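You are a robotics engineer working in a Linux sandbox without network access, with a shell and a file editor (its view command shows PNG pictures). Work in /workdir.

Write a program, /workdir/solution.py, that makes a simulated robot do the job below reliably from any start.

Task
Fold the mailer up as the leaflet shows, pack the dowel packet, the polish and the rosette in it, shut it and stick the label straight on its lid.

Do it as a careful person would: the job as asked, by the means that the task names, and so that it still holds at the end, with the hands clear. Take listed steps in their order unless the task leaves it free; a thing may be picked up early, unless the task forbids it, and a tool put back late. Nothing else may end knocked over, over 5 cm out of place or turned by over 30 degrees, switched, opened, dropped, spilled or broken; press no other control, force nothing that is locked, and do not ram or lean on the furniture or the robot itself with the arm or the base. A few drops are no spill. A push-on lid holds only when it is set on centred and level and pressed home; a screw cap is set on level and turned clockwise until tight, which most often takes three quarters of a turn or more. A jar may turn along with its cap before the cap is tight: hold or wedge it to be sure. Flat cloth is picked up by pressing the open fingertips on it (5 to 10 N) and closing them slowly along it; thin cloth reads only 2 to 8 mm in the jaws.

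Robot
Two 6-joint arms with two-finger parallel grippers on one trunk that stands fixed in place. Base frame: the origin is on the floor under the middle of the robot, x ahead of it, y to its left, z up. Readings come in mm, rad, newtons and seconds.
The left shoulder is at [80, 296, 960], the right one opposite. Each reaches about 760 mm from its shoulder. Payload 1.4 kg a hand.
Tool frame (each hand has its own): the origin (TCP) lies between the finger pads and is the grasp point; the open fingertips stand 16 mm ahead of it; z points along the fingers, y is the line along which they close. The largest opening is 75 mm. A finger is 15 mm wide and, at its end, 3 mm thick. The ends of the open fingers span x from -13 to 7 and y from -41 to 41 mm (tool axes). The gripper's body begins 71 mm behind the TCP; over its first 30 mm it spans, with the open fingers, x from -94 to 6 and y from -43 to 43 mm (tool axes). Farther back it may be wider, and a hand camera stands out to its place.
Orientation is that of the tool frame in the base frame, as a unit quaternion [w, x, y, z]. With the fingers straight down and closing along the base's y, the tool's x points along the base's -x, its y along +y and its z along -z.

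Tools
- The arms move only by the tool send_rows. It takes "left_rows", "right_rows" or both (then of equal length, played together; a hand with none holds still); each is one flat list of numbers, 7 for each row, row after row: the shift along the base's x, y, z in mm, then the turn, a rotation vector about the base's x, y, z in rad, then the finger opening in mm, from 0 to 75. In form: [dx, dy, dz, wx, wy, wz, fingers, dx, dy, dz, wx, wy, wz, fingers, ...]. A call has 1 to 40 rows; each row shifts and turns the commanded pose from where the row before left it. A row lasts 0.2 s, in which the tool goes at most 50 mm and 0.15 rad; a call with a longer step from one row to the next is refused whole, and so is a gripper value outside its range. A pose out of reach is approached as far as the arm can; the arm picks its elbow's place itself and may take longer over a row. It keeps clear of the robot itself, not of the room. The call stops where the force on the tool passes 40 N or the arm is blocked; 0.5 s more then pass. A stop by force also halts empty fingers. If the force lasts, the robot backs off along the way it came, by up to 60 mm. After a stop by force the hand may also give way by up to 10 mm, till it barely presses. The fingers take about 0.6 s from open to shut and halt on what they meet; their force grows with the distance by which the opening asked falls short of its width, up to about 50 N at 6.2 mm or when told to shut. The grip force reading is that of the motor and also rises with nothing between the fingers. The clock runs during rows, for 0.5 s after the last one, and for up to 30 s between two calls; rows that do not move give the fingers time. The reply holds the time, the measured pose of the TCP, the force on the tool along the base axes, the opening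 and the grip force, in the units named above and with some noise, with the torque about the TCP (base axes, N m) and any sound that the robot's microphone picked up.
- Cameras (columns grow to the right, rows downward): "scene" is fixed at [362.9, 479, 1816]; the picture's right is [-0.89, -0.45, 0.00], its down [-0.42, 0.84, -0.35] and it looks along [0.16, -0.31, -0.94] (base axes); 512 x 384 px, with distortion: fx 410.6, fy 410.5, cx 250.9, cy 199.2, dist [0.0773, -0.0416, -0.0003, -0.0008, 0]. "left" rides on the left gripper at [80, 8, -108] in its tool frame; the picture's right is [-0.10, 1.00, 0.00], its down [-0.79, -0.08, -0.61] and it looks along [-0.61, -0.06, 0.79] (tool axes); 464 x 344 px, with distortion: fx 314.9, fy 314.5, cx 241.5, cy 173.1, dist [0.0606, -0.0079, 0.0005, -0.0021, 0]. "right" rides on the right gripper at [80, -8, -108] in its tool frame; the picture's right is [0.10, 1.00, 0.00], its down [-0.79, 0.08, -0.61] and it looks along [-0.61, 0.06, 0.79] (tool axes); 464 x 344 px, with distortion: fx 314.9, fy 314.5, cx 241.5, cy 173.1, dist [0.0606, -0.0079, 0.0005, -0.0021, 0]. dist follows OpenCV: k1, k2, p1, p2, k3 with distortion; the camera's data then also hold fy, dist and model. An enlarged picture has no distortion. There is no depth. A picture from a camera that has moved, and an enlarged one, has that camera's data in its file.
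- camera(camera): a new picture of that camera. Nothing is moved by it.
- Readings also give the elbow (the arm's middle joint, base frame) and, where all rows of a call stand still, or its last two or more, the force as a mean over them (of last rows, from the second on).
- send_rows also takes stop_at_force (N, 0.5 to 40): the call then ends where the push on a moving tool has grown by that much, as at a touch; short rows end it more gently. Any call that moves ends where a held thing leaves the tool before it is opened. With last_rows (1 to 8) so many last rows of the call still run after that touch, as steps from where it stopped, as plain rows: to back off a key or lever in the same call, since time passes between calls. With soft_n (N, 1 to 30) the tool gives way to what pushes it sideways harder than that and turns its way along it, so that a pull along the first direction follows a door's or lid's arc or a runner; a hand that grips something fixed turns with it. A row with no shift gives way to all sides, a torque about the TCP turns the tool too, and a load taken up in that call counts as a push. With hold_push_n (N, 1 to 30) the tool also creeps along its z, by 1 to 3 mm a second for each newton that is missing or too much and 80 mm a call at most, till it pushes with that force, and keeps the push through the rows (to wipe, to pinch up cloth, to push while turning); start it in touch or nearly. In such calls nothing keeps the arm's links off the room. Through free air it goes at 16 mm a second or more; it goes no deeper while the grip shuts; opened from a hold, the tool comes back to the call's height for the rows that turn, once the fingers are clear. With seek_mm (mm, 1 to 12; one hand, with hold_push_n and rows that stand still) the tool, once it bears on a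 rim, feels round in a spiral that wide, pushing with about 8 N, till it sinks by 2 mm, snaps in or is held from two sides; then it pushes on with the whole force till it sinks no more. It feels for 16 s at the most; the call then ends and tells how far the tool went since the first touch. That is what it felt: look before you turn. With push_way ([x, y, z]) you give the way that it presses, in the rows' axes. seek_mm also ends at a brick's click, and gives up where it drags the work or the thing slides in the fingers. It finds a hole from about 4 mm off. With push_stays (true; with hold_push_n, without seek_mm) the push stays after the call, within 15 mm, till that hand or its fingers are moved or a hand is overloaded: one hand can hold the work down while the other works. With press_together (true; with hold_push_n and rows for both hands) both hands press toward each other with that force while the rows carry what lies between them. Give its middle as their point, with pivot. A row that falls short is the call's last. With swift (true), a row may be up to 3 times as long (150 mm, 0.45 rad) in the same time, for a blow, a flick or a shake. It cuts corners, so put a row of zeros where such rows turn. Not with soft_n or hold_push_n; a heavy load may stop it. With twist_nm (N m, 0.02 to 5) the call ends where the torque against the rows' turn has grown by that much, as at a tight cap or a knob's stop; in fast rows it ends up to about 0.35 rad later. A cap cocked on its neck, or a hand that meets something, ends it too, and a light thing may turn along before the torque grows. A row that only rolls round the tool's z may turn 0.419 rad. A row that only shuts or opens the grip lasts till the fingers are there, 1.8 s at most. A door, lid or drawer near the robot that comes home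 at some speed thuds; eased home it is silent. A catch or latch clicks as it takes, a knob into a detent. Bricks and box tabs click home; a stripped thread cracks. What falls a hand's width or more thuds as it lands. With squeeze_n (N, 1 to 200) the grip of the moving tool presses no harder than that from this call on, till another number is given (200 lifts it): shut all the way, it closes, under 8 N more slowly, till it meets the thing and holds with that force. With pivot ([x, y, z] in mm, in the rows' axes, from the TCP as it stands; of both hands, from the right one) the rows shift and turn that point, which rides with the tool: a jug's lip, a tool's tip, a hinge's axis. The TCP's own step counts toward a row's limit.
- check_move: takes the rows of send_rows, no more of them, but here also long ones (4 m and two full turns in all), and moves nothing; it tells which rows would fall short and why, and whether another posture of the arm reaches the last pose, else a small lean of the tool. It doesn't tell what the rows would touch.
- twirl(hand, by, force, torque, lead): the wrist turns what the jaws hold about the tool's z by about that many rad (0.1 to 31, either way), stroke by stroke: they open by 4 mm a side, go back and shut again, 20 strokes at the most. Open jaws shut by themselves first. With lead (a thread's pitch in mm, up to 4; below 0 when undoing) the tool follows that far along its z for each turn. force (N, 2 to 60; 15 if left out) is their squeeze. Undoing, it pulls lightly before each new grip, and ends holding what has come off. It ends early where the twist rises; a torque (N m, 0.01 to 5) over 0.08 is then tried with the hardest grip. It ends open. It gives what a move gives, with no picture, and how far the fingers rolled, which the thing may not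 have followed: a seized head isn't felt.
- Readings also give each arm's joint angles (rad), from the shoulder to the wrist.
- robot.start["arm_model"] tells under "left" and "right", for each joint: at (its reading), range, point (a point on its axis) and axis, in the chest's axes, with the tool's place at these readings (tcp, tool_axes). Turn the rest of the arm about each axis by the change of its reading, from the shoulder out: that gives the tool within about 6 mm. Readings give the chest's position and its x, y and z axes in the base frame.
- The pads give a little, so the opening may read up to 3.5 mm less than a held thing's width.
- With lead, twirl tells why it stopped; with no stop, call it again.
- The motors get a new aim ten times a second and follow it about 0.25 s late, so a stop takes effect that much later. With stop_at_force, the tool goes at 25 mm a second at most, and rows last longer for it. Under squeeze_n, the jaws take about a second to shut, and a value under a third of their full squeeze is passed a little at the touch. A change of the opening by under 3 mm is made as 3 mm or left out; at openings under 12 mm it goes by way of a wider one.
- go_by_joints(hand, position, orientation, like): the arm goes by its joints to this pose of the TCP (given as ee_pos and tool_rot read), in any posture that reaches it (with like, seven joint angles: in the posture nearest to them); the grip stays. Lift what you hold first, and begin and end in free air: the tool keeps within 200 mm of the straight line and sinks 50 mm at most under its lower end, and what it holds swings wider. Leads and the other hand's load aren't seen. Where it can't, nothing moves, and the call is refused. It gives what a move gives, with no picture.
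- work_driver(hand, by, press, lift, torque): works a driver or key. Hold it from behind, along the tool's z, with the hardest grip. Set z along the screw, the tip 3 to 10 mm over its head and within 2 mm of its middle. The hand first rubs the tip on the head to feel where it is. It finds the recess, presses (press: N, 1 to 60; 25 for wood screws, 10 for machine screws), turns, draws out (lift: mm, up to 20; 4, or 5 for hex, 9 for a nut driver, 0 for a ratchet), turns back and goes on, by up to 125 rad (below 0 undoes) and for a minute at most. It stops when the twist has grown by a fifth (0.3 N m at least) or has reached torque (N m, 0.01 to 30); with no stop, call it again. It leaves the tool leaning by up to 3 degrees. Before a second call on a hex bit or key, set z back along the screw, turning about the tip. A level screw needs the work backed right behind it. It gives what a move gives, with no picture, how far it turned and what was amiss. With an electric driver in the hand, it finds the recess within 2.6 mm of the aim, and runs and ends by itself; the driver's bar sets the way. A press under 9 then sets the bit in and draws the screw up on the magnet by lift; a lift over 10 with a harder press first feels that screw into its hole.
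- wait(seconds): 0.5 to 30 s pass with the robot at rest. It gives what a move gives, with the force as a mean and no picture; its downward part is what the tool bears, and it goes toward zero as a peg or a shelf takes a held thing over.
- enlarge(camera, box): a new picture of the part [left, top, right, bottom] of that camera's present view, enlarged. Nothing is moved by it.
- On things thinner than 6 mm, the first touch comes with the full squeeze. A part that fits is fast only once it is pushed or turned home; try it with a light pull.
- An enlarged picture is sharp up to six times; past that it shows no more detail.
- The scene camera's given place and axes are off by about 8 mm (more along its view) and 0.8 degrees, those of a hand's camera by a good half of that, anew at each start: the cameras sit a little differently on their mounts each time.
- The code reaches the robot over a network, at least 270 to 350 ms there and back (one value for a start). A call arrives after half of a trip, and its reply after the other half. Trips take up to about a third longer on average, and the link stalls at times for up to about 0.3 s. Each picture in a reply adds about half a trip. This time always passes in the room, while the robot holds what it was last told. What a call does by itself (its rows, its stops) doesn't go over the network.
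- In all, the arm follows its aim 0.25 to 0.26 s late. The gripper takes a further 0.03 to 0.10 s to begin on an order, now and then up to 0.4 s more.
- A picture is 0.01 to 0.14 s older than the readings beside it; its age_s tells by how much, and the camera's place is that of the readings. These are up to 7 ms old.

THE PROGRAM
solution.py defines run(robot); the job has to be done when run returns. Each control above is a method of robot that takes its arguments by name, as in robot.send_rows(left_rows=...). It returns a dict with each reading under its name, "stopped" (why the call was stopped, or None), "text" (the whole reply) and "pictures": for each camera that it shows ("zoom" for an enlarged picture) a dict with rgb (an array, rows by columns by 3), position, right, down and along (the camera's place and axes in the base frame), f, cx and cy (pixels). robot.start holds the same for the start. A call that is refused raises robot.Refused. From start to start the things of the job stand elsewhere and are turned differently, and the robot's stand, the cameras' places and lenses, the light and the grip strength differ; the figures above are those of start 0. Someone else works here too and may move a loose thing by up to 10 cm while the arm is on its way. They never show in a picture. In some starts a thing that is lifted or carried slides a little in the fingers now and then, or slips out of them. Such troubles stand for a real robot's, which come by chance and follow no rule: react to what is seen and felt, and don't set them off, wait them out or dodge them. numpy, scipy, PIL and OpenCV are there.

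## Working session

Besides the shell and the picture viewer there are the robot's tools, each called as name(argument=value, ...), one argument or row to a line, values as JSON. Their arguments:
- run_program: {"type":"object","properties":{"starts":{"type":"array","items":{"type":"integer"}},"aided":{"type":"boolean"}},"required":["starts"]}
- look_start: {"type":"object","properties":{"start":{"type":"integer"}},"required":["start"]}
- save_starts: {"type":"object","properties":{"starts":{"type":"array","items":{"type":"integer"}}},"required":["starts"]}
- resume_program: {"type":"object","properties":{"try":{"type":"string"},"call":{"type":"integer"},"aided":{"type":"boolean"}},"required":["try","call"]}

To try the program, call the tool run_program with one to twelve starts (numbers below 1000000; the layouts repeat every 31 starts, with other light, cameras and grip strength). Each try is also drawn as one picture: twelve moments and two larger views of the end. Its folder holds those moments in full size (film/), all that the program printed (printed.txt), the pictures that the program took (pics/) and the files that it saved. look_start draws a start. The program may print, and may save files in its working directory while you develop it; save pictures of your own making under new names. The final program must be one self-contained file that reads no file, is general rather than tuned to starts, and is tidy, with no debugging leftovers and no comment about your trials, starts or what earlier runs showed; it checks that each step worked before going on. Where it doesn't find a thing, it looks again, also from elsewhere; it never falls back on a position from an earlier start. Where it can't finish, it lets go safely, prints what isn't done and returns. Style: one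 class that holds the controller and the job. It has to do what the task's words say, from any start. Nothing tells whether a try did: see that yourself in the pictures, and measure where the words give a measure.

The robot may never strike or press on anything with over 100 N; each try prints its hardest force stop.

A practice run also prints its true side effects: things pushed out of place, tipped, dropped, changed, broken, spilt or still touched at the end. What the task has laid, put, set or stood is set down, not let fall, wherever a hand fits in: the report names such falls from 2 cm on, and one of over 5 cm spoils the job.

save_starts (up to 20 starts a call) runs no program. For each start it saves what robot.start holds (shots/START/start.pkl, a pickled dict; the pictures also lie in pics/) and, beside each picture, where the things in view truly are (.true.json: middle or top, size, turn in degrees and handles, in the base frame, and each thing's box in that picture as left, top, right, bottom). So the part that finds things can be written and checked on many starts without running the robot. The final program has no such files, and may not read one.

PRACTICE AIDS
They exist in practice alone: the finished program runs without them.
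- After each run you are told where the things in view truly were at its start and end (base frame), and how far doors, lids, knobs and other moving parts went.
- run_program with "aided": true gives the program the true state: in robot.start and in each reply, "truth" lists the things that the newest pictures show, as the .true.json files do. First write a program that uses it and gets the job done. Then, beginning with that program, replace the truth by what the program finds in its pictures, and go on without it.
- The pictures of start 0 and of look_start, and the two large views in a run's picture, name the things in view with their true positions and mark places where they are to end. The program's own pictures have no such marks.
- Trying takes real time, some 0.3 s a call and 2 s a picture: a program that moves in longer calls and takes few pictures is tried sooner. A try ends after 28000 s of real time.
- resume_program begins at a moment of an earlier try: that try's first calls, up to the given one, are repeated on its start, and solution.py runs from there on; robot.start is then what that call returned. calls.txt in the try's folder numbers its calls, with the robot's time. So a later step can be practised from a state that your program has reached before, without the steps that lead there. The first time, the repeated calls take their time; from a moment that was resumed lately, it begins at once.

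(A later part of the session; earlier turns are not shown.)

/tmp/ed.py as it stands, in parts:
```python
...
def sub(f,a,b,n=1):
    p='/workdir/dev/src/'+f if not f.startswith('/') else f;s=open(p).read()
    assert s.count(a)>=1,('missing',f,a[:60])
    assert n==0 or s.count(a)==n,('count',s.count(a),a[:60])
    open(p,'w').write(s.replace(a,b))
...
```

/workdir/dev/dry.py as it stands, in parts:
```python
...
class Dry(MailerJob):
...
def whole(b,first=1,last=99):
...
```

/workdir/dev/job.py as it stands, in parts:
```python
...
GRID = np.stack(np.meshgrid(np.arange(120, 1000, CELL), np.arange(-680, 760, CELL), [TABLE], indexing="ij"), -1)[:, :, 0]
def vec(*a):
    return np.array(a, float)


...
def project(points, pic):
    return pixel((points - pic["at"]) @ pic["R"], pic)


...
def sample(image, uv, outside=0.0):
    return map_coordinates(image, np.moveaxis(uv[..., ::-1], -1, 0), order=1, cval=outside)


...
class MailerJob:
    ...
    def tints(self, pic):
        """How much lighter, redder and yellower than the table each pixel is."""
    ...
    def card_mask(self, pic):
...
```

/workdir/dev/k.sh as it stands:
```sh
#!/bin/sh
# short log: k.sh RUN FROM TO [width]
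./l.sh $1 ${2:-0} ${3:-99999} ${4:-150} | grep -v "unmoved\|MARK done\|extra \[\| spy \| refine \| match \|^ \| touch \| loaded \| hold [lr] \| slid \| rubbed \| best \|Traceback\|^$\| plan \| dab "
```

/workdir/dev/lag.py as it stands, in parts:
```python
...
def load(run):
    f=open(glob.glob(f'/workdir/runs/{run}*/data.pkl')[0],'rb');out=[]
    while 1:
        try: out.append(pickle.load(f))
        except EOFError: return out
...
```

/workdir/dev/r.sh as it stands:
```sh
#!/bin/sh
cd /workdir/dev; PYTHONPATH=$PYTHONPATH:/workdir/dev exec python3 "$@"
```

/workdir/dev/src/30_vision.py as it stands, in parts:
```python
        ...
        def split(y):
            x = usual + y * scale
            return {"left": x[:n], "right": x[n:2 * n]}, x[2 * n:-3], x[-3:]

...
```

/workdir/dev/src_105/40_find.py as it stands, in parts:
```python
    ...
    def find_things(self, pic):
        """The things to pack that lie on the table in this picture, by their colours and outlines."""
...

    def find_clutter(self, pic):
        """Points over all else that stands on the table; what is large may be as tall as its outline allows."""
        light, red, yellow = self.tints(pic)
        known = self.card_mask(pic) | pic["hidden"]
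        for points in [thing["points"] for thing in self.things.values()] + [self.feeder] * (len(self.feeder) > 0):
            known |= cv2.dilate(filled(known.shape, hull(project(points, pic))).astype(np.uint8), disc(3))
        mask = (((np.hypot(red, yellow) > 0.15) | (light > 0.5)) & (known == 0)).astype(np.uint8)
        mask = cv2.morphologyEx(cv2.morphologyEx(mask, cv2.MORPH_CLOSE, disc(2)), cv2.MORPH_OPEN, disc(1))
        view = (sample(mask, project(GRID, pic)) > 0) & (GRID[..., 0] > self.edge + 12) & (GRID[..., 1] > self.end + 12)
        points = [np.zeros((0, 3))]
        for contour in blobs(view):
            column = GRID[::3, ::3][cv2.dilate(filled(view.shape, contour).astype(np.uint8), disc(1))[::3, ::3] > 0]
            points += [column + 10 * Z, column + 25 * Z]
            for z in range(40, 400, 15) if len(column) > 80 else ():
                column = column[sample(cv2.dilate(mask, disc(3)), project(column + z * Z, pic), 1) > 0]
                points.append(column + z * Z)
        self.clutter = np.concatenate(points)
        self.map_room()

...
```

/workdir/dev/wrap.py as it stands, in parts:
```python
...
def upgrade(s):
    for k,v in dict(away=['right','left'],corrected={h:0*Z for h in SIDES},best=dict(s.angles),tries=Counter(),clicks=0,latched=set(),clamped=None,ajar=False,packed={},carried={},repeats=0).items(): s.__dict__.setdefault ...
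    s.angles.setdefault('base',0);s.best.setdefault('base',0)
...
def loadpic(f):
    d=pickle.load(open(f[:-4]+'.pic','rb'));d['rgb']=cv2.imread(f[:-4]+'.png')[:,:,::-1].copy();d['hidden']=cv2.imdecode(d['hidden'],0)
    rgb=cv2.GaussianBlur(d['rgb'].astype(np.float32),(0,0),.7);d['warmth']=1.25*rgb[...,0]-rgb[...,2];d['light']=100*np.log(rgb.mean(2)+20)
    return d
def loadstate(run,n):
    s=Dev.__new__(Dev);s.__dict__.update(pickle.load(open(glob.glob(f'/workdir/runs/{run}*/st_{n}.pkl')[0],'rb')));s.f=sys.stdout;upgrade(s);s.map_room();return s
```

View /workdir/pics/a.png

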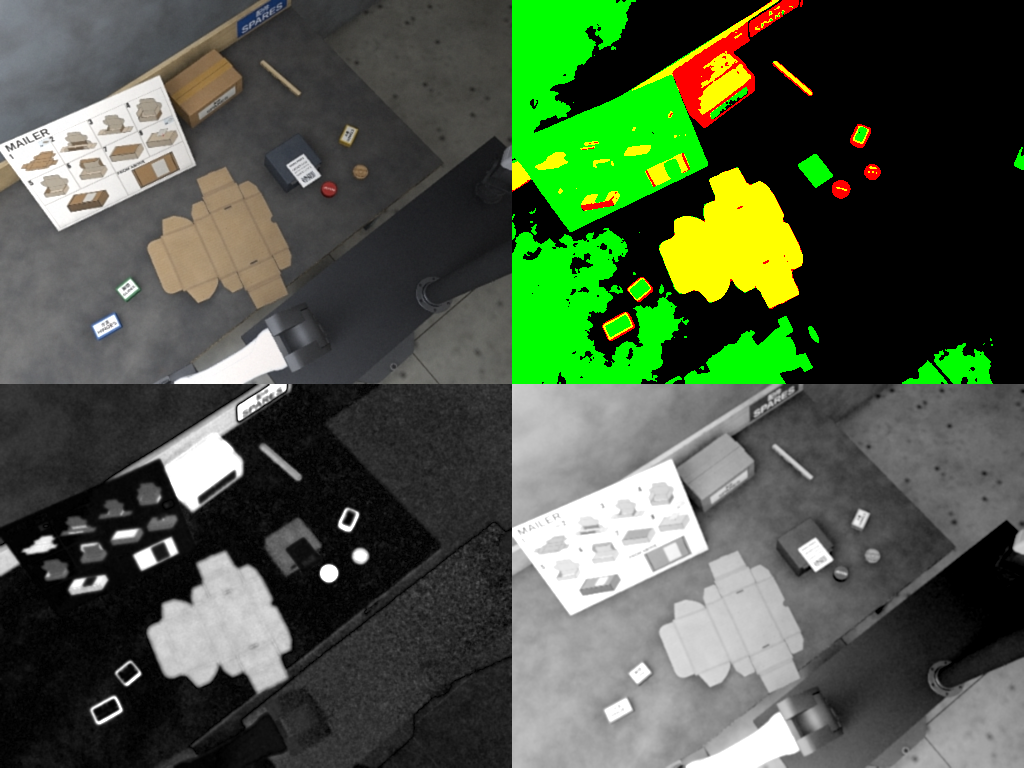

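```bash
cd /workdir/dev; cat > /tmp/a4.py <<'EOF'
from dry import *
for run in sorted(glob.glob('/workdir/runs/10[2345]_start*')):
    sts=sorted(int(f.split('_')[-1][:-4]) for f in glob.glob(run+'/st_*.pkl'))
    if not sts: continue
    b=loadstate(run.split('/')[-1]+'/' if 0 else run.split('/')[-1],sts[0]) if 0 else None
    s=Dev.__new__(Dev);s.__dict__.update(pickle.load(open(f'{run}/st_{sts[0]}.pkl','rb')));s.f=sys.stdout;upgrade(s)
    fs=[f for f in sorted(glob.glob(run+'/p00*s.png')) if int(f[-9:-5])<sts[0]]
    pic=loadpic(fs[-1])
    if pic['rgb'].shape[1]!=512 or pic['f']>450: pic=loadpic(fs[-2])
    light,red,yellow=s.tints(pic);col=np.hypot(red,yellow)
    z=GRID[::2,::2];z=z[(z[...,0]>s.edge+15)&(z[...,0]<s.edge+620)&(z[...,1]>-300)&(z[...,1]<780)];uv=project(z,pic)
    ok=(sample(pic['hidden']|s.card_mask(pic),uv,1)==0)&(sample(col,uv)<.1)
    v=sample(light,uv[ok]);h=np.histogram(v,np.arange(.3,2.01,.1))[0]
    print(run[-12:],' '.join(f'{x:4d}' for x in h))
EOF
./r.sh /tmp/a4.py; grep -n "light >\|light <" src/*.py
```

```text
/102_start37  252   13   36   62   79  128  272  290    9    0    0    0    0    0    0    0    0
/102_start69  756  184   23   73   62   77  292  287    0    0    0    0    0    0    0    0    0
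/102_start71   49   36   61   74   72  175  476   70    9    0    0    0    0    0    0    0    0
/102_start74  669  157   27   60   66  134  208  430    4    0    0    0    0    0    0    0    0
/103_start53   79   34   84   85  154  597  237    7    0    0    0    0    0    0    0    0    0
/103_start54 1023  221   19   43   72  107  133  360  282    4    0    0    0    0    0    0    0
/103_start59  295   35   62  104  127  223  590  137    1    0    0    0    0    0    0    0    0
/103_start61  472  102   45   72   94  148  468  411   49    0    0    0    0    0    0    0    0
/103_start63  551  162   27   69   99  132  359  499   26    2    0    0    0    0    0    0    0
/103_start66   45   25   43   81   71  144  259  436   16    0    0    0    0    0    0    0    0
/103_start69  758  188   20   74   63   76  290  289    0    0    0    0    0    0    0    0    0
/103_start70  298   22   35   56   82  151  531   96    7    0    0    0    0    0    0    0    0
/103_start75  342   40   25   80   68  133  355  455    5    0    0    0    0    0    0    0    0
/103_start76  158   24   31   59   97  169  272  889   18    0    0    0    0    0    0    0    0
/103_start77  472   85   53  116  127  170  497  120    0    0    0    0    0    0    0    0    0
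/103_start80  536  113   39   74   69  147  342  563   11    0    0    0    0    0    0    0    0
/104_start72  789   60   31   41   68   72  167  299  280   14    2    0    0    0    0    0    0
/104_start73  126   20   36   96   95  169  570  376    0    0    0    0    0    0    0    0    0
/104_start78 1301  122   21   47   64   95  134  395  152    0    0    0    0    0    0    0    0
/104_start79  447  131   31   67   85   99  381  157    0    0    0    0    0    0    0    0    0
/104_start81  244   27   36   60   67  103  328  314   31    0    0    0    0    0    0    0    0
/104_start83  413   38   35   60   91  113  393  131    5    0    0    0    0    0    0    0    0
/104_start86  530  873  657  213   36   12   23   14    5    0    0    0    0    0    0    0    0
/104_start87  484   77   33   92  111  157  316  535   23    0    0    0    0    0    0    0    0
/104_start88  464   61   34   83   93  126  449  218   15    0    0    0    0    0    0    0    0
/104_start89  349   78   28   60   94  100  172  485   25    0    0    0    0    0    0    0    0
/104_start93  396  106   40   79   89  131  439  239    4    0    0    0    0    0    0    0    0
/104_start95  381   68   60  104   96  175  704   79    0    0    0    0    0    0    0    0    0
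105_start102  321   15   32   60   80  115  428   72    8    0    0    0    0    0    0    0    0
105_start103  566  918  801   86   34   35   60  131  209  245  155    0    0    0    0    0    0
105_start104  375   29   25   82   68  163  426  577    4    0    0    0    0    0    0    0    0
105_start105  313   35   27   60   75  133  234  352   11    0    0    0    0    0    0    0    0
105_start110  266   19   41   84   74  129  417   85    5    0    0    0    0    0    0    0    0
105_start112  253   29   29   81  116  150  445  201    1    0    0    0    0    0    0    0    0
105_start117   92   33   73   80  105  246  338   33    2    0    0    0    0    0    0    0    0
105_start124  648  195   23   67  106  130  323  375    6    0    0    0    0    0    0    0    0
/105_start67  149   29   45   60   91  150  414   26    0    0    0    0    0    0    0    0    0
/105_start82  224   26   56   68  126  199  561   65    9    0    0    0    0    0    0    0    0
/105_start91  629   41   33   58   80  183  168  530  185    5    0    0    0    0    0    0    0
/105_start96  833  142   18   39   69  104  128  392  230    8    0    0    0    0    0    0    0
src/40_find.py:68:        paper = (light > 0.55) & (np.hypot(red, yellow) < 0.2) & (pic["hidden"] == 0)
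src/40_find.py:96:        for contour in blobs((light > 0.55) & (np.hypot(red, yellow) < 0.2)):
src/40_find.py:114:        for contour in blobs(((red + yellow > 0.16) | (light > 0.55)) & free):
src/40_find.py:121:            white = (inside & (light > 0.8) & (red + yellow < 0.35)).sum() / inside.sum()
src/40_find.py:138:        mask = (((np.hypot(red, yellow) > 0.15) | (light > 0.5)) & (known == 0)).astype(np.uint8)
```

```bash
cd /workdir/dev; cat > /tmp/p1.py <<'EOF'
import sys; sys.path.insert(0,'/workdir/dev')
from ed import *
sub('40_find.py','''        mask = (((np.hypot(red, yellow) > 0.15) | (light > 0.5)) & (known == 0)).astype(np.uint8)
''','''        bright = light > np.clip(self.table_light(pic, light, known) + 0.3, 0.5, 0.9)
        mask = (((np.hypot(red, yellow) > 0.15) | bright) & (known == 0)).astype(np.uint8)
''',1)
sub('40_find.py','''    def find_clutter(self, pic):''','''    def table_light(self, pic, light, covered):
        """How light the bare table is at each pixel, as it may be lit much more at one end."""
        zone = GRID[::5, ::5]
        uv = project(zone[(np.abs(zone[..., 0] - self.edge - 220) < 190) & (np.abs(zone[..., 1] - 250) < 500)], pic)
        uv = uv[sample(covered, uv, 1) == 0]
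        terms, levels = np.c_[uv / 500, np.ones(len(uv))], sample(light, uv)
        across, down, level = least_squares(lambda slopes: terms @ slopes - levels, np.zeros(3), loss="cauchy", f_scale=0.1).x
        rows, columns = np.indices(light.shape) / 500
        return across * columns + down * rows + level

    def find_clutter(self, pic):''',1)
EOF
python3 /tmp/p1.py; sh build.sh; cat > /tmp/a5.py <<'EOF'
from dry import *
tiles=[]
for run in sorted(glob.glob('/workdir/runs/10[345]_start*')):
    sts=sorted(int(f.split('_')[-1][:-4]) for f in glob.glob(run+'/st_*.pkl'))
    if not sts: continue
    s=Dev.__new__(Dev);s.__dict__.update(pickle.load(open(f'{run}/st_{sts[0]}.pkl','rb')));s.f=sys.stdout;upgrade(s)
    fs=[f for f in sorted(glob.glob(run+'/p00*s.png')) if int(f[-9:-5])<sts[0]]
    pic=loadpic(fs[-1])
    if pic['rgb'].shape[1]!=512 or pic['f']>450: pic=loadpic(fs[-2])
    old=s.clutter.copy();s.find_clutter(pic);new=s.clutter
    o={tuple(p) for p in old[old[:,2]<751][:,:2].round()};n={tuple(p) for p in new[new[:,2]<751][:,:2].round()}
    print(run[-12:],len(old),len(new),len(o-n),len(n-o),end=' | ')
    img=pic['rgb'][:,:,::-1].copy()
    for S,c in((o-n,(0,0,255)),(n,(0,255,0))):
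        for p in S: cv2.circle(img,tuple(project(vec(*p,740),pic).round().astype(int).tolist()),1,c,-1)
    tiles.append((len(o-n),img))
tiles.sort(key=lambda t:-t[0]);T=[t[1] for t in tiles[:6]]
cv2.imwrite('/workdir/pics/a.png',np.vstack([np.hstack(T[:3]),np.hstack(T[3:])]))
EOF
./r.sh /tmp/a5.py
```

```text
/103_start53 24738 24738 0 0 | /103_start54 21733 21556 6 0 | /103_start59 24432 24427 1 0 | /103_start61 25535 25526 0 0 | /103_start63 25747 25638 6 0 | /103_start66 23451 23451 0 0 | /103_start69 18277 18217 3 0 | /103_start70 21334 21334 0 0 | /103_start75 18927 18924 0 0 | /103_start76 22133 22133 0 0 | /103_start77 20437 20384 0 0 | /103_start80 29528 29525 1 1 | /104_start72 25837 25837 0 0 | /104_start73 29956 29926 1 0 | /104_start78 26431 26226 3 0 | /104_start79 10583 10566 2 0 | /104_start81 20537 20537 0 0 | /104_start83 14263 14263 0 0 | /104_start86 18097 11429 454 0 | /104_start87 24104 24022 1 0 | /104_start88 21763 21762 0 0 | /104_start89 23374 23311 3 0 | /104_start93 18838 18834 0 0 | /104_start95 24953 24953 0 0 | 105_start102 13991 14015 1 1 | 105_start103 35911 25228 447 1 | 105_start104 29224 29118 4 0 | 105_start105 19810 19810 0 0 | 105_start110 11999 11999 0 0 | 105_start112 22717 22715 1 0 | 105_start117 12125 12125 0 0 | 105_start124 18641 18615 4 1 | /105_start67 22791 22791 0 0 | /105_start82 32185 32073 6 3 | /105_start91 23672 23600 4 0 | /105_start96 21137 21060 2 0 | 
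```

View /workdir/pics/a.png

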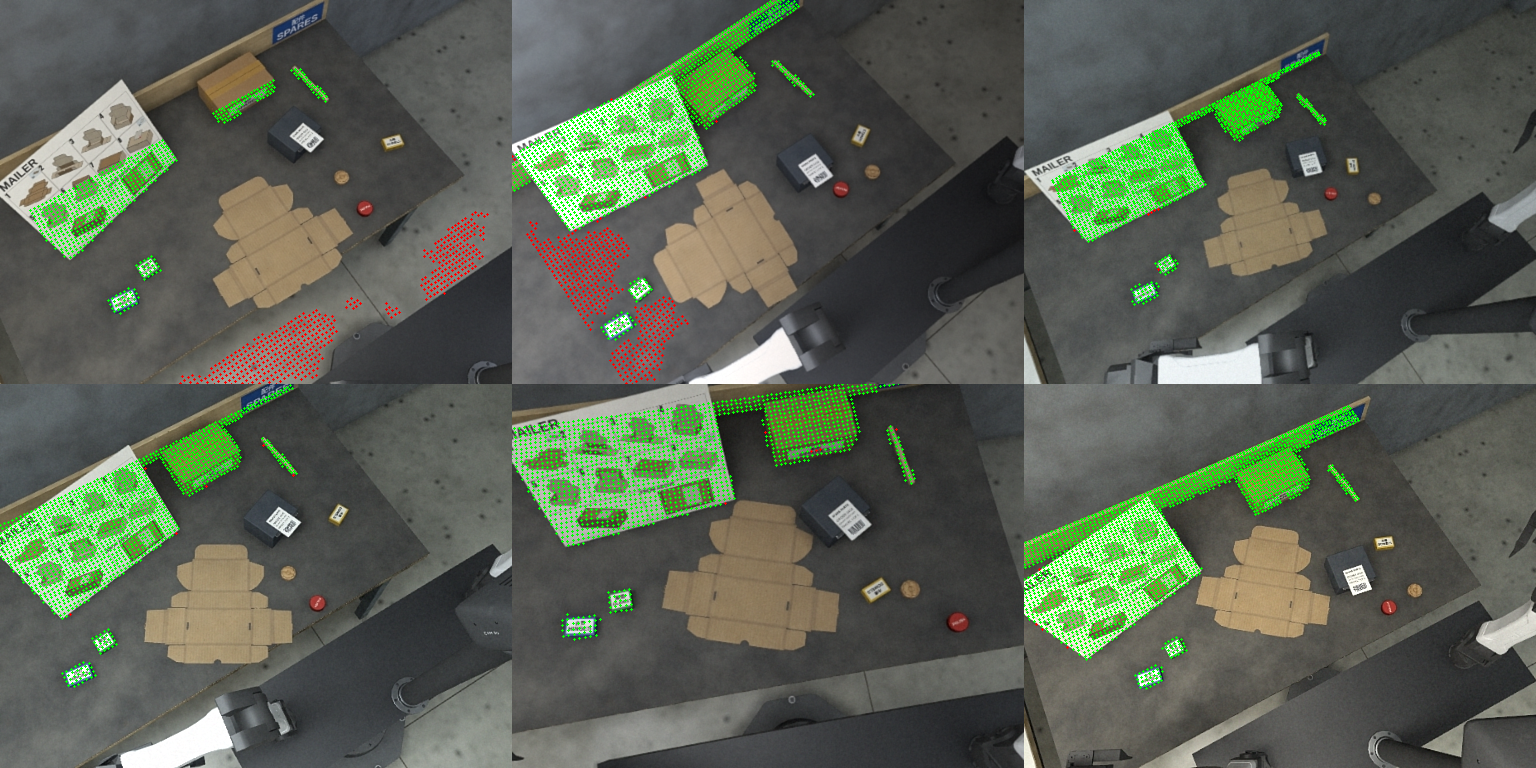

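```bash
cd /workdir/dev; cat > /tmp/a6.py <<'EOF'
from dry import *
b=loadstate('105_start103',112);b.find_clutter(loadpic('/workdir/runs/105_start103/p0114s.png'))
whole(Dry(b),1,2)
EOF
(timeout 400 ./r.sh /tmp/a6.py > /tmp/a6.out 2>&1 &) ; ./k.sh 105_start91 1000 1150 170 | grep -v "MARK done" | head -70; ./k.sh 105_start104 835 885 200
```

```text
[1006] seen [424.2,247.3,-489.1] bw=90 t=60 lw=89 rw=89 | true bw=89 lw=88 rw=90 l=0 t=59 (([425.0,237.0,743.0],-129.0),([422.0,240.0,741.0],-129.0)) 4.8
[1006] MARK fold the right wing t 3484.7 cpu 559 14:14
[1006] fold put the tuck in 1.8
[1024] wedged [-1.4,1.7,2.2] 44.2 108.5 65.1 85 prop [24.1,55.0,38.1]
[1026] wedged [0.0,2.5,3.9] 49.7 109.4 58.3 88 prop [24.1,54.8,38.2]
[1028] wedged [0.5,2.1,2.6] 56.0 110.1 53.8 83 prop [24.0,54.8,38.5]
[1030] wedged [-0.3,1.6,3.4] 61.8 58.3 51.0 85 prop [23.6,56.0,38.2]
[1039] seen [415.8,257.4,-492.1] bw=90 l=32 t=54 lw=89 rw=89 | true lw=88 rw=89 l=28 t=55 (([417.0,248.0,743.0],-132.0),([414.0,250.0,741.0],-132.0)) 3.0
[1039] MARK put the tuck in t 3593.5 cpu 565 14:16
[1039] fold put the tuck in 11.3
[1059] wedged [-1.3,2.6,1.8] 48.9 104.7 74.6 100 prop [-5.3,58.0,30.8]
[1061] wedged [-1.7,3.4,1.5] 50.6 106.7 64.0 88 prop [-6.0,59.3,30.9]
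[1063] wedged [-1.0,3.6,1.5] 56.7 108.4 55.4 83 prop [-6.3,59.7,31.4]
[1065] wedged [-1.1,3.0,0.6] 60.4 61.4 50.1 78 prop [-6.5,60.1,31.6]
[1075] seen [417.8,256.8,-491.4] bw=90 l=31 t=61 lw=89 rw=89 | true bw=90 lw=88 rw=89 l=28 t=61 (([419.0,247.0,743.0],-131.0),([416.0,250.0,741.0],-131.0)) 3.5
[1075] MARK put the tuck in t 3704.5 cpu 572 14:19
[1075] fold put the tuck in 13.2
[1090] wedged [-0.0,2.5,1.9] 54.2 110.7 75.7 106 prop [-5.0,58.6,30.7]
[1092] wedged [0.2,3.8,1.4] 48.3 106.0 74.0 99 prop [-6.0,59.7,31.1]
[1095] wedged [-0.7,5.5,2.3] 49.0 107.5 64.6 94 prop [-6.7,60.7,31.8]
[1097] wedged [-0.1,4.5,2.3] 57.7 107.6 59.8 83 prop [-6.9,60.9,32.0]
[1099] wedged [-0.6,6.0,0.5] 50.9 55.2 55.5 92 prop [-7.2,61.3,32.4]
[1109] seen [420.3,255.5,-490.8] bw=90 l=31 t=60 lw=89 rw=89 | true lw=88 rw=89 l=28 t=61 (([421.0,246.0,743.0],-131.0),([418.0,248.0,741.0],-131.0)) 4.4
[1109] MARK put the tuck in t 3811.8 cpu 580 14:21
[1109] fold put the tuck in 9.6
[1129] wedged [0.9,8.2,2.2] 57.4 91.5 74.0 129 prop [26.0,63.5,41.8]
[1132] wedged [-0.6,10.4,0.3] 48.6 104.0 67.1 98 prop [25.6,64.9,42.3]
[1134] wedged [-0.3,11.9,0.3] 52.7 102.1 49.8 112 prop [25.6,65.4,42.5]
[1136] wedged [-1.3,10.6,-0.2] 58.1 101.6 41.0 105 prop [25.4,65.9,42.7]
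[1138] wedged [-3.5,9.8,1.3] 64.5 81.0 28.6 64 prop [25.3,66.2,43.3]
[1141] wedged [-4.2,11.2,0.4] 73.4 77.3 47.2 111 prop [25.4,65.3,43.6]
[1145] peek bw=91 lw=88 rw=89 l=90 t=88 | in ([427.0,241.0,743.0],-138.0)
[839] seen [403.6,157.1,-99.9] bw=90 l=-1 | true lw=-1 (([409.0,164.0,743.0],-100.0),([405.0,164.0,741.0],-100.0)) 1.4
[839] MARK packed t 2873.2 cpu 585 14:02
[839] MARK STEP pack the dowel packet t 2873.2 cpu 585 14:02
[841] from above polish (array([ 265.2,-248. , 749.5]),0,0.8542842153967681)
[843] from near polish (array([ 262.9,-246. , 749.5]),0,0.8939914680980866) {'name': 'polish','centre': [267.0,-242.0,749.0],'size': [45.0,45.0,18.0],'yaw': -14.0,'tilt': 0,'foot_top_z': [740.0,758.0]
[843] pack polish (np.float64(10.816648083306351),(np.float64(4.18335191669365),np.float64(42.574240581279355),np.float64(21.420809773912755),np.float64(-8.611024420474745),np.float64(45.2915991149462
[843] take right [0.0,30.0] [262.9,-246.0,749.5] [0.0,30.0]
[846] before polish inf None
[851] from above polish (array([ 265.4,-247.8, 749.5]),0,0.8597510334990829)
[865] from near polish None {'name': 'polish','centre': [267.0,-242.0,749.0],'size': [45.0,45.0,18.0],'yaw': -14.0,'tilt': 0,'foot_top_z': [740.0,758.0]}
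[865] FAILURE the polish cannot be found ['pack']
[867] seen [403.6,157.1,-99.9] bw=90 l=-1 | true lw=-1 (([409.0,164.0,743.0],-100.0),([405.0,164.0,741.0],-100.0)) 0.8
[869] from above polish (array([ 265.5,-247.6, 749.5]),0,0.8690810696496344)
[873] from near polish (array([ 262. ,-246.2, 749.5]),0,0.9145153527864098) {'name': 'polish','centre': [267.0,-242.0,749.0],'size': [45.0,45.0,18.0],'yaw': -14.0,'tilt': 0,'foot_top_z': [740.0,758.0]
[873] pack polish (np.float64(10.816648083306351),(np.float64(4.18335191669365),np.float64(42.574240581279355),np.float64(21.420809773912755),np.float64(-8.611024420474745),np.float64(45.2915991149462
[873] take right [0.0,30.0] [262.0,-246.2,749.5] [0.0,30.0]
[876] before polish inf None
[877] round it r tipM [419.0,-70.5,9.1] err [0.2,-0.1,1.3] 0.2 F [1.0,-0.4,0.5] g 74.9
[878] gripped r tipM [418.3,-71.6,7.6] err [-0.5,-1.3,-0.3] 0.3 F [2.1,0.4,4.8] g 44.2
```

```bash
cd /workdir/dev; for f in enter wedged; do sed -n "/def $f(/,/^    def /p" src/70_do.py; done; for s in 91 117 110 104 124 112 67 82 96 105 102; do echo -n "$s clicks: "; grep -c "click" /workdir/runs/105_start$s/log.txt; done
```

```text
    def enter(self, hand, way):
        """One finger keeps the lid down while the other lets go of the tuck; if that stays inside, the lid is pressed home."""
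        self.move(hand, self.at(**way[1]), step=12, exact=1.5)
        shift = self.squeeze_in(hand, way[2:9])
        if shift is not None and self.follow(hand, shifted(way[9:11], shift)) and self.wedged(hand, shift, way[10]["folds"])[1] > 86:
            self.follow(hand, shifted(way[11:], shift))
            self.move(hand, self.at(way[-1]["tip"] + shift, force=-6 * Z), rest=3)
            self.peek()
        self.move(hand, self.at(self.tip(hand), None, 70), self.at(self.tip(hand) + vec(0, -8, 25)), step=6)
        self.move(hand, self.at(**{**way[0], "opening": 70}))

    def press_home(self, hand, way):
91 clicks: 2
117 clicks: 2
110 clicks: 2
104 clicks: 2
124 clicks: 2
112 clicks: 2
67 clicks: 2
82 clicks: 2
96 clicks: 2
105 clicks: 2
102 clicks: 2
```

```bash
cd /workdir/dev; for f in squeeze_in fetch; do sed -n "/def $f(/,/^    def /p" src/70_do.py; done; grep -n "def wedged" src/*.py; sed -n "/def wedged(/,/^    def /p" src/45_inspect.py;  sed -n "/def enter_way(/,/^    def /p;/def enter_work(/,/^    def /p" src/60_fold.py; for s in 67 110 117 104 124 112 82 96 105 102; do echo "== $s"; ./k.sh 105_start$s 0 2000 150 | grep -A1 "wedged\|fold put the" | grep "wedged\|seen\|fold put" | cut -c1-100; done; python3 mont.py 105_start104 'p0846r,p0853r,p0855r' 3 464
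```

```text
    def squeeze_in(self, hand, way):
        """Take the tuck past the front wall, keeping up with the mailer as it yields; tells how far it has, or None."""
        extra, shift, i = 0 * Z, 0 * Z, 3
        for look in range(10 * (self.follow(hand, way[:4], extra) == 4)):
            shift, tuck = self.wedged(hand, shift, way[i]["folds"])
            lag = way[i]["tip"] + shift - self.tip(hand)
            shift, i = shift - lag * X, i + (np.linalg.norm(lag[1:]) < 4 + look / 3)
            if tuck > 75 and i == len(way):
                return shift
            if tuck <= 75 or not self.follow(hand, shifted([way[i]], shift), extra):
                break
        return None

    def enter(self, hand, way):
    def fetch(self, hand, name, grip):
        """Take a thing off the table, unless it has been moved; tells whether it is held."""
        middle = self.things[name]["middle"]
        tip, R = grip_pose(middle, *grip)
        self.go(hand, tip + 70 * Z, R, 75)
        self.move(hand, (tip + 38 * Z,), exact=2)
        pic = self.look(hand)
        seen = self.find_things(pic).get(name)
        aside = np.linalg.norm(cross(unit(seen["middle"] - pic["at"]), middle - pic["at"])) if seen else np.inf
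        self.note("before", name, aside, seen and ((seen["middle"] - middle).round(1), seen["match"]))
        if aside < 10 or self.tries[f"pack the {name}"] % 3 == 2 and not 16 < aside < np.inf:
            self.move(hand, (tip + 20 * Z,), (tip,), step=8, exact=2)
            self.st(hand, "round it")
            if self.pose(hand)[0][2] - tip[2] < 6:
                self.move(hand, (None, None, 0), rest=3, squeeze_n=11)
                self.st(hand, "gripped")
            if not self.holding(hand, name):
                self.move(hand, (None, None, 75), rest=1)
        self.move(hand, (tip + 70 * Z,), step=10)
        return self.holding(hand, name)

    def put_down(self, hand, spot, grip):
src/45_inspect.py:172:    def wedged(self, hand, shift, folds):
    def wedged(self, hand, shift, folds):
        """How far the mailer has yielded, and the tuck's angle, as the hand that straddles lid and tuck sees them."""
        pic, tip, M = self.look(hand), self.pose(hand)[0], box_frame(self.place)[0]
        starts = [dict(place=self.place + M @ shift * [1, 1, 0], angles={**self.angles, "lid": folds["lid"] + lid, "tuck": tuck})
                  for lid, tuck in [*product((-12, -6, 0, 6), (80, 92, 102, 112)), *product((-24, -12, 0), (64,))]]
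        fit = max((self.fit_edges([pic], (16, 10, 6, 3, 2), (4, 1), {"lid": 6, "tuck": 8}, start) for start in starts),
                  key=lambda fit: (fit["hit"] - 0.5).sum())
        eye, R = fit["cameras"][0]
        seen = self.tip(hand) - eye - R @ ((tip - pic["at"]) @ pic["R"])
        self.note("wedged", seen, fit["angles"]["lid"], fit["angles"]["tuck"], fit["hit"].sum(), len(fit["hit"]), "prop", self.tip(OTHER[hand]))
        if fit["hit"].mean() < 0.5:
            return shift, folds["tuck"]
        return shift + limited(seen - shift, 8), fit["angles"]["tuck"]
    def enter_work(self, angles):
        """With the mailer propped, the fingers straddle the tuck's crease, squeeze it past the front wall and press the lid home."""
        lid, tuck = angles["lid"], angles["tuck"]
        seat = np.clip(lid + 12, 40, 50)
        # The lid's and the tuck's angles, the front pad's distance from their crease, the tilt, the jaws' slack, the push.
        marks = [(lid, tuck, 29.5, 0, 2, 0, 0), ((lid + seat) / 2, tuck + 31, 33, 0, 5.3, 1.1, -2.1),
                 (seat + 4, 65, 38.5, 2, 0.4, -0.6, -1.2), (seat + 5.5, 108, 33.5, seat - 2, 3.8, 1.8, -1.2),
                 *((angle, 108, 33.5, angle - 1.5, 3.8, 1.9, -1.4) for angle in (seat / 2 + 32, 60, 71))]

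        def script(across, least, most, lean, flip):
            way, corner = [], -7 * abs(sin(lean))
            for *folds, reach, tilt, slack, ahead, up in marks:
                folds, R = dict(zip(("lid", "tuck"), folds)), pusher(Y, np.clip(tilt, least, most), lean, flip)
                frames, closing = panel_frames({**angles, **folds}), flip * R[:, 1]
                (top, on_top), (front, on_front) = frames["lid"], frames["tuck"]
                pad = front @ vec(across, 204 + reach, 0) + on_front
                opening = min((on_top - pad) @ top[:, 2] / (closing @ top[:, 2]) + slack, 73)
                way.append(stop(pad + opening / 2 * closing + corner * R[:, 2], R, opening, folds, vec(0, ahead, up)))
            back = (pad + opening * closing - on_top) @ top
            for *folds, tilt, opening, share in [(74, 102, 50, 38, 0.5), (77, 100, 38, 44, 1), (84, 95, 28, 52, 1),
                                                 (91, 90, 25, 52, 1)]:
                folds, R = dict(zip(("lid", "tuck"), folds)), pusher(Y, tilt, lean, flip)
                tip = placed({**angles, **folds}, "lid", back + share * (vec(across, 184, 0) - back))
                way.append(stop(tip + R @ vec(0, -flip * opening / 2, corner), R, opening, folds, vec(0, -0.6, -3)))
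            return [stop(way[0]["tip"] + height * Z, pusher(Y, max(tilt, least), lean, flip), way[0]["opening"])
                    for height, tilt in ((45, 12), (18, 0))] + way

        choices = [(lean ** 2 / 40 + least / 2 + (70 - most) / 2, 0, least, most, lean, flip)
                   for least, most, lean, flip in product((0, 10), (70, 62, 55), (-20, -10, 0, 10, 20), (1, -1))]
        return self.lay_out(angles, ["lid", "front wall"], script, choices, self.props())

    def home_work(self, angles):
== 67
[929] fold put the tuck in 6.6
[948] wedged [0.7,-3.9,0.6] 39.5 112.1 85.0 94 prop [-0.7,51.8,36.5]
[950] wedged [1.2,-4.7,1.5] 40.4 112.0 82.1 93 prop [-0.8,51.4,36.7]
[952] wedged [0.5,-6.6,2.3] 50.3 64.8 63.5 82 prop [-0.9,51.2,37.0]
[961] seen [400.0,160.1,230.0] bw=90 l=19 t=58 lw=87 rw=90 | true l=18 t=55 bw=90 lw=91 rw=89 (([413
[961] fold put the tuck in 15.1
[977] wedged [0.0,0.6,2.0] 40.2 110.7 84.9 95 prop [-6.3,52.5,26.2]
[979] wedged [-1.5,-2.2,2.5] 49.9 63.0 60.6 80 prop [-6.2,52.4,26.4]
[987] seen [396.6,166.7,229.8] bw=90 l=21 t=56 lw=87 rw=90 | true l=19 t=58 bw=90 lw=91 rw=89 (([410
[987] fold put the tuck in 14.5
[1002] wedged [0.5,1.4,1.5] 40.4 109.5 83.5 97 prop [-5.6,51.9,25.7]
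[1005] wedged [0.8,-1.3,1.8] 49.8 111.5 66.7 85 prop [-5.8,51.9,26.1]
[1007] wedged [-0.1,-1.2,2.3] 47.8 109.4 66.3 88 prop [-5.9,51.8,26.3]
[1009] wedged [-0.1,-2.5,1.9] 56.3 107.3 55.2 83 prop [-6.2,51.9,26.5]
[1011] wedged [-0.1,-4.1,0.5] 63.9 79.9 36.7 58 prop [-6.2,51.8,26.7]
[1014] wedged [-3.4,-1.5,-2.6] 77.7 91.2 111.1 166 prop [-6.4,52.1,27.0]
== 110
[1090] fold put the tuck in 2.8
[1104] wedged [-4.0,-0.6,0.8] 40.7 111.4 39.5 107 prop [25.5,55.6,27.9]
[1107] wedged [-0.6,-0.6,0.8] 51.3 110.7 39.2 96 prop [25.2,55.2,28.4]
[1109] wedged [3.3,-8.7,1.3] 47.1 69.2 75.5 105 prop [25.1,55.0,28.8]
[1117] seen [493.3,192.9,-116.6] bw=90 l=22 t=60 lw=87 rw=91 | true bw=90 lw=85 l=19 rw=96 t=58 (([4
[1117] fold put the tuck in 10.0
[1131] wedged [1.1,1.0,1.9] 39.0 111.4 93.5 112 prop [-0.9,57.1,26.8]
[1134] wedged [1.8,-0.3,1.5] 39.6 111.5 92.0 110 prop [-1.1,57.2,27.3]
[1137] wedged [-1.5,-2.0,1.6] 50.1 106.6 80.2 103 prop [-1.3,57.2,27.8]
[1139] wedged [-0.6,-2.3,0.8] 56.9 107.2 68.0 94 prop [-1.4,57.1,28.1]
[1141] wedged [-0.3,-2.0,-1.0] 68.3 103.8 37.6 74 prop [-1.4,57.3,28.2]
[1144] wedged [-3.7,-0.8,-3.3] 77.4 92.7 120.7 177 prop [-2.1,57.9,28.8]
== 117
[881] fold put the tuck in 0.3
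[898] wedged [0.7,2.1,-0.7] 43.3 105.3 67.2 72 prop [32.2,56.7,34.6]
[901] wedged [1.2,0.8,1.6] 51.2 108.8 66.9 84 prop [32.0,56.8,35.2]
[903] wedged [0.6,1.5,1.0] 48.7 108.4 73.4 88 prop [32.2,56.8,35.4]
[906] wedged [-1.9,1.3,1.9] 59.3 106.1 68.6 84 prop [32.1,56.9,35.8]
[908] wedged [0.0,1.7,1.7] 66.9 107.3 53.0 74 prop [31.7,57.6,35.9]
[912] wedged [-0.7,-1.3,-0.4] 59.8 118.5 89.1 141 prop [31.3,57.7,36.6]
[923] seen [463.3,132.4,254.2] bw=90 l=92 t=89 lw=89 rw=89 | true l=91 rw=94 lw=91 t=88 (([464.0,133
== 104
[1031] fold put the tuck in 2.7
[1047] wedged [-0.9,-0.4,1.3] 42.6 79.9 54.5 71 prop [1.0,55.9,35.5]
[1049] wedged [-0.6,-0.2,1.1] 39.6 80.0 58.3 75 prop [0.9,56.1,35.7]
[1051] wedged [-1.4,-0.0,1.4] 47.9 91.8 47.8 76 prop [0.7,56.1,35.9]
[1053] wedged [-1.8,1.3,1.4] 54.6 80.0 36.9 65 prop [0.7,56.3,36.1]
[1055] wedged [-1.9,2.7,1.7] 69.6 103.9 40.3 69 prop [0.1,57.7,36.0]
[1058] wedged [-5.3,1.4,-1.8] 76.9 91.8 102.0 157 prop [-0.2,57.7,36.4]
[1070] seen [393.5,181.1,-111.8] bw=90 l=94 t=89 lw=89 rw=89 | true bw=91 rw=88 l=91 t=88 (([400.0,1
== 124
[1058] fold put the tuck in 3.3
[1072] wedged [-1.3,-1.2,1.5] 46.6 109.2 74.1 82 prop [-6.7,56.5,42.9]
[1074] wedged [-1.0,-0.9,0.9] 42.9 108.2 58.2 63 prop [-6.7,57.0,43.0]
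[1076] wedged [-1.4,-1.7,2.2] 50.0 109.1 69.6 90 prop [-6.5,57.0,43.0]
[1079] wedged [-1.0,-2.7,3.6] 59.8 107.6 59.7 84 prop [-6.5,57.0,43.4]
[1081] wedged [-0.5,-2.9,3.8] 57.2 107.3 61.1 85 prop [-6.2,56.9,43.7]
[1083] wedged [1.7,-2.0,3.1] 67.6 112.5 50.7 86 prop [-5.6,57.9,43.8]
[1086] wedged [-1.0,-0.1,-2.0] 93.0 102.1 143.6 182 prop [-5.5,57.8,44.2]
[1097] seen [408.0,-34.5,-411.4] bw=90 l=93 t=89 lw=89 rw=89 | true bw=91 l=91 t=88 rw=95 (([418.0,-
== 112
[940] fold put the tuck in 8.7
[959] wedged [1.4,1.1,0.2] 45.1 106.9 71.9 88 prop [-7.3,54.6,35.9]
[961] wedged [0.3,1.5,0.0] 43.8 107.1 74.0 89 prop [-7.5,54.7,36.2]
[964] wedged [-0.1,2.7,0.8] 47.7 108.8 59.4 83 prop [-8.3,55.7,36.7]
[966] wedged [-0.9,1.4,1.5] 56.3 101.4 45.7 69 prop [-8.5,56.1,37.0]
[968] wedged [-0.7,1.2,0.7] 64.0 80.9 31.4 54 prop [-9.1,56.9,36.8]
[971] wedged [-2.2,5.4,-2.0] 77.8 110.3 99.3 154 prop [-9.6,57.5,37.4]
[985] seen [410.3,213.4,-123.8] bw=90 l=93 t=89 lw=89 rw=89 | true bw=91 l=91 rw=93 t=88 (([424.0,21
== 82
[971] fold put the tuck in 4.3
[989] wedged [-0.8,-2.0,1.3] 43.4 105.2 91.6 107 prop [2.2,54.8,33.7]
[992] wedged [0.9,-2.7,0.2] 48.7 102.1 85.3 108 prop [2.5,54.8,34.0]
[995] wedged [0.5,-1.9,0.0] 56.2 101.8 76.2 95 prop [2.6,55.3,34.3]
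[998] wedged [2.5,-2.4,-2.0] 65.0 106.0 63.1 89 prop [3.6,57.0,34.5]
[1001] wedged [0.5,-2.1,-2.5] 65.3 103.5 54.7 76 prop [3.8,57.8,34.9]
[1005] wedged [0.0,-1.8,-3.1] 62.0 95.6 111.9 146 prop [3.7,57.7,35.4]
[1018] seen [430.0,-79.2,-74.8] bw=90 l=93 t=89 lw=89 rw=89 | true bw=91 lw=98 l=91 t=88 (([436.0,-7
== 96
[1005] fold put the tuck in None
[1020] fold put the tuck in 11.6
[1038] wedged [-0.6,2.2,1.4] 44.5 106.8 49.6 76 prop [-5.2,53.2,39.4]
[1040] wedged [-0.9,0.8,0.8] 39.8 108.0 61.9 86 prop [-5.4,53.3,39.3]
[1042] wedged [0.9,0.1,3.1] 49.6 110.8 91.2 114 prop [-5.5,53.3,39.3]
[1044] wedged [0.7,-1.2,3.5] 57.2 108.6 74.7 105 prop [-5.6,53.2,39.4]
[1046] wedged [1.0,-2.2,0.8] 66.9 105.9 53.6 83 prop [-6.1,53.4,39.2]
[1049] wedged [0.7,-0.9,0.4] 64.9 103.1 94.5 124 prop [-6.6,53.8,38.8]
[1061] seen [369.5,110.1,199.2] bw=90 l=92 t=89 lw=89 rw=89 | true bw=91 rw=95 l=91 t=88 (([366.0,11
== 105
[1095] fold put the tuck in 4.8
[1115] wedged [-0.6,0.5,0.9] 46.1 106.0 69.6 90 prop [1.7,57.7,34.4]
[1118] wedged [-1.3,0.8,2.2] 41.6 108.9 69.4 89 prop [1.3,58.3,34.7]
[1121] wedged [-1.6,0.6,1.2] 50.7 105.6 73.5 92 prop [1.0,58.5,35.2]
[1123] wedged [-1.2,0.7,2.5] 56.3 108.6 65.3 90 prop [1.1,58.6,35.7]
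[1126] wedged [-0.3,2.3,0.9] 66.1 107.5 54.5 85 prop [0.8,59.3,36.3]
[1129] wedged [-1.8,2.8,-2.6] 75.0 94.6 112.4 166 prop [0.7,59.3,36.6]
[1140] seen [416.4,220.3,-113.3] bw=90 l=94 t=89 lw=89 rw=89 | true bw=91 rw=88 l=91 t=88 lw=90 (([4
== 102
[974] fold put the tuck in 4.5
[992] wedged [1.3,-2.4,0.1] 41.0 108.3 41.5 54 prop [1.2,56.1,38.3]
[995] wedged [2.4,-2.4,0.5] 51.3 104.9 71.0 80 prop [0.9,56.2,38.7]
[998] wedged [1.9,-2.7,0.7] 60.8 103.8 64.6 76 prop [0.7,56.5,38.9]
[1001] wedged [2.3,-1.6,0.8] 56.6 107.8 69.7 79 prop [0.5,56.8,39.2]
[1003] wedged [1.3,-1.4,-0.2] 65.4 108.6 62.0 76 prop [-0.3,57.9,39.5]
[1007] wedged [-1.9,-5.8,-3.3] 58.7 117.7 110.3 152 prop [-0.4,57.8,40.0]
[1019] seen [442.1,120.8,-125.5] bw=90 l=93 t=89 lw=89 rw=89 | true bw=91 rw=91 l=91 t=88 (([436.0,1
/workdir/runs/105_start104 3
```

View /workdir/pics/a.png

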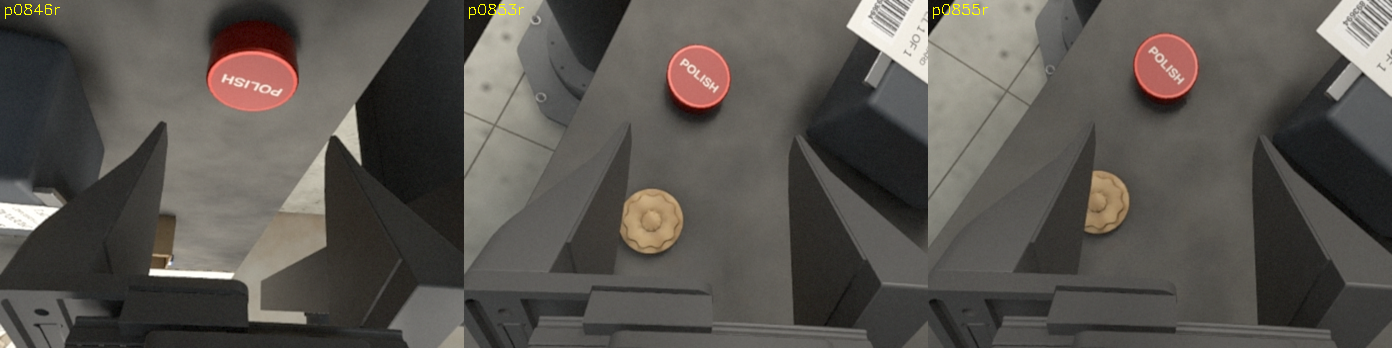

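```bash
cd /workdir/dev; sed -n '/def find_things/,/^    def /p;/def find_label/,/^    def /p' src/40_find.py; cat > /tmp/a7.py <<'EOF'
from dry import *
b=loadstate('105_start104',839);T=[]
for n in ('p0846r','p0853r','p0855r'):
    pic=loadpic(f'/workdir/runs/105_start104/{n}.png');light,red,yellow=b.tints(pic)
    m=np.zeros_like(pic['rgb']);m[red+yellow>.16]=(0,0,255);m[light>.55]+=np.uint8((0,255,0));T.append(m);print({k:v['match'] for k,v in b.find_things(pic).items()})
cv2.imwrite('/workdir/pics/a.png',np.hstack(T))
EOF
./r.sh /tmp/a7.py; cat /tmp/a6.out | cut -c1-200
```

```text
    def find_label(self, pic, height=FEEDER[2]):
        """The label's middle and the heading of its free end, where the barcode is; None if it is not in view."""
        light, red, yellow = self.tints(pic)
        paper = (light > 0.55) & (np.hypot(red, yellow) < 0.2) & (pic["hidden"] == 0)
        best = (12, None)
        for contour in blobs(paper):
            outline = on_plane(contour, pic, TABLE + height)[:, :2]
            corner = np.median(outline, 0) - 80
            sheet = filled((320, 320), np.clip(2 * (outline - corner), -9, 329)).astype(np.uint8)
            sheet = cv2.morphologyEx(sheet, cv2.MORPH_OPEN, disc(16))
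            if not sheet.any():
                continue
            points = hull(np.argwhere(sheet)[:, ::-1] / 2 + corner)
            middle, size, yaw = cv2.minAreaRect(points)
            misfit = np.linalg.norm(np.sort(size) - LABEL) + 50 * (1 - cv2.contourArea(points) / (np.prod(size) + 1))
            if misfit < best[0] and middle[0] > self.edge - 30:
                best = misfit, (vec(*middle, TABLE + height), yaw + 90 * (size[0] < size[1]))
        if best[1] is None:
            return None
        middle, yaw = best[1]
        strip = block(26 * X, (20, 36, 0))[:, :2]
        ends = [sample(light, project(np.c_[strip, 0 * strip[:, 0]] @ turn(Z, a).T + middle, pic)).mean()
                for a in (yaw, yaw + 180)]
        return middle, wrap(yaw + 180 * np.argmin(ends))

    def held_label(self, hand, side):
    def find_things(self, pic):
        """The things to pack that lie on the table in this picture, by their colours and outlines."""
        light, red, yellow = self.tints(pic)
        free = (pic["hidden"] == 0) & (self.card_mask(pic) == 0)
        found = {}
        for contour in blobs(((red + yellow > 0.16) | (light > 0.55)) & free):
            seen, inside = hull(contour), filled(light.shape, contour)
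            middle = on_plane(np.argwhere(filled(light.shape, seen)).mean(0)[::-1], pic, TABLE + 9.5)
            coloured = inside & (red + yellow > 0.16)
            if not (self.edge < middle[0] < 850 and middle[1] > self.end and coloured.sum() > 0.3 * inside.sum()):
                continue
            hue = np.degrees(np.arctan2(yellow[coloured].mean(), red[coloured].mean()))
            white = (inside & (light > 0.8) & (red + yellow < 0.35)).sum() / inside.sum()
            name = "polish" if hue < 25 else "dowel packet" if hue > 66 or white > 0.15 else "rosette"
            for yaw in range(0, 180, 3) if THINGS[name][1] else [0]:
                points = block(middle, THINGS[name], yaw)
                model = hull(project(points, pic))
                shared = cv2.intersectConvexConvex(seen, model)[0]
                match = shared / (cv2.contourArea(seen) + cv2.contourArea(model) - shared)
                if match > found.get(name, {}).get("match", 0.6):
                    found[name] = dict(match=match, middle=middle, yaw=yaw, points=points)
        return found

    def table_light(self, pic, light, covered):
{}
{}
{}
379 s: tip up the blank
  tutb:l 8379 s: pull up the back wall
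  putbw:l 2
```

View /workdir/pics/a.png

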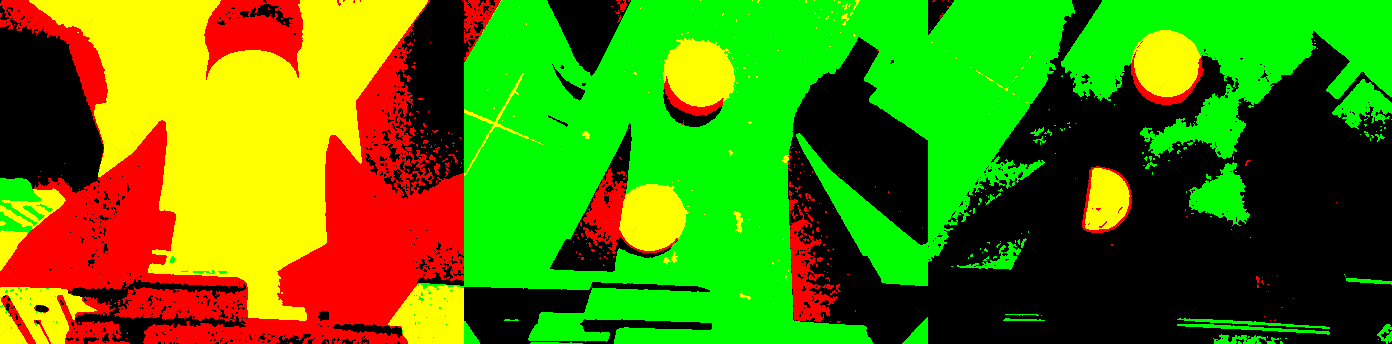

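```bash
cd /workdir/dev; grep -n "self.edge\b.*=\|self.edge =" src/20_arm.py src/40_find.py | head -5; python3 mont.py 105_start91 'p1026l,p1028l,p1030l,p1063l,p1065l,p1099l' 3 464; cp ../pics/a.png ../pics/b.png;  python3 mont.py 105_start67 'p0950l,p0952l,p0977l,p0979l,p1007l,p1009l' 3 464; ls /workdir/runs/105_start91/p10[2-3]*.png /workdir/runs/105_start110/p110*.png
```

```text
src/20_arm.py:15:        self.edge, self.end, self.clutter, self.things = 0.0, -1000.0, np.zeros((0, 3)), {}
src/40_find.py:63:        self.edge, self.end = GRID[0, 0, :2] + CELL * vec(front, end)
/workdir/runs/105_start91 6
/workdir/runs/105_start67 6
/workdir/runs/105_start110/p1104l.png
/workdir/runs/105_start110/p1107l.png
/workdir/runs/105_start110/p1109l.png
/workdir/runs/105_start91/p1024l.png
/workdir/runs/105_start91/p1026l.png
/workdir/runs/105_start91/p1028l.png
/workdir/runs/105_start91/p1030l.png
/workdir/runs/105_start91/p1037s.png
/workdir/runs/105_start91/p1039l.png
```

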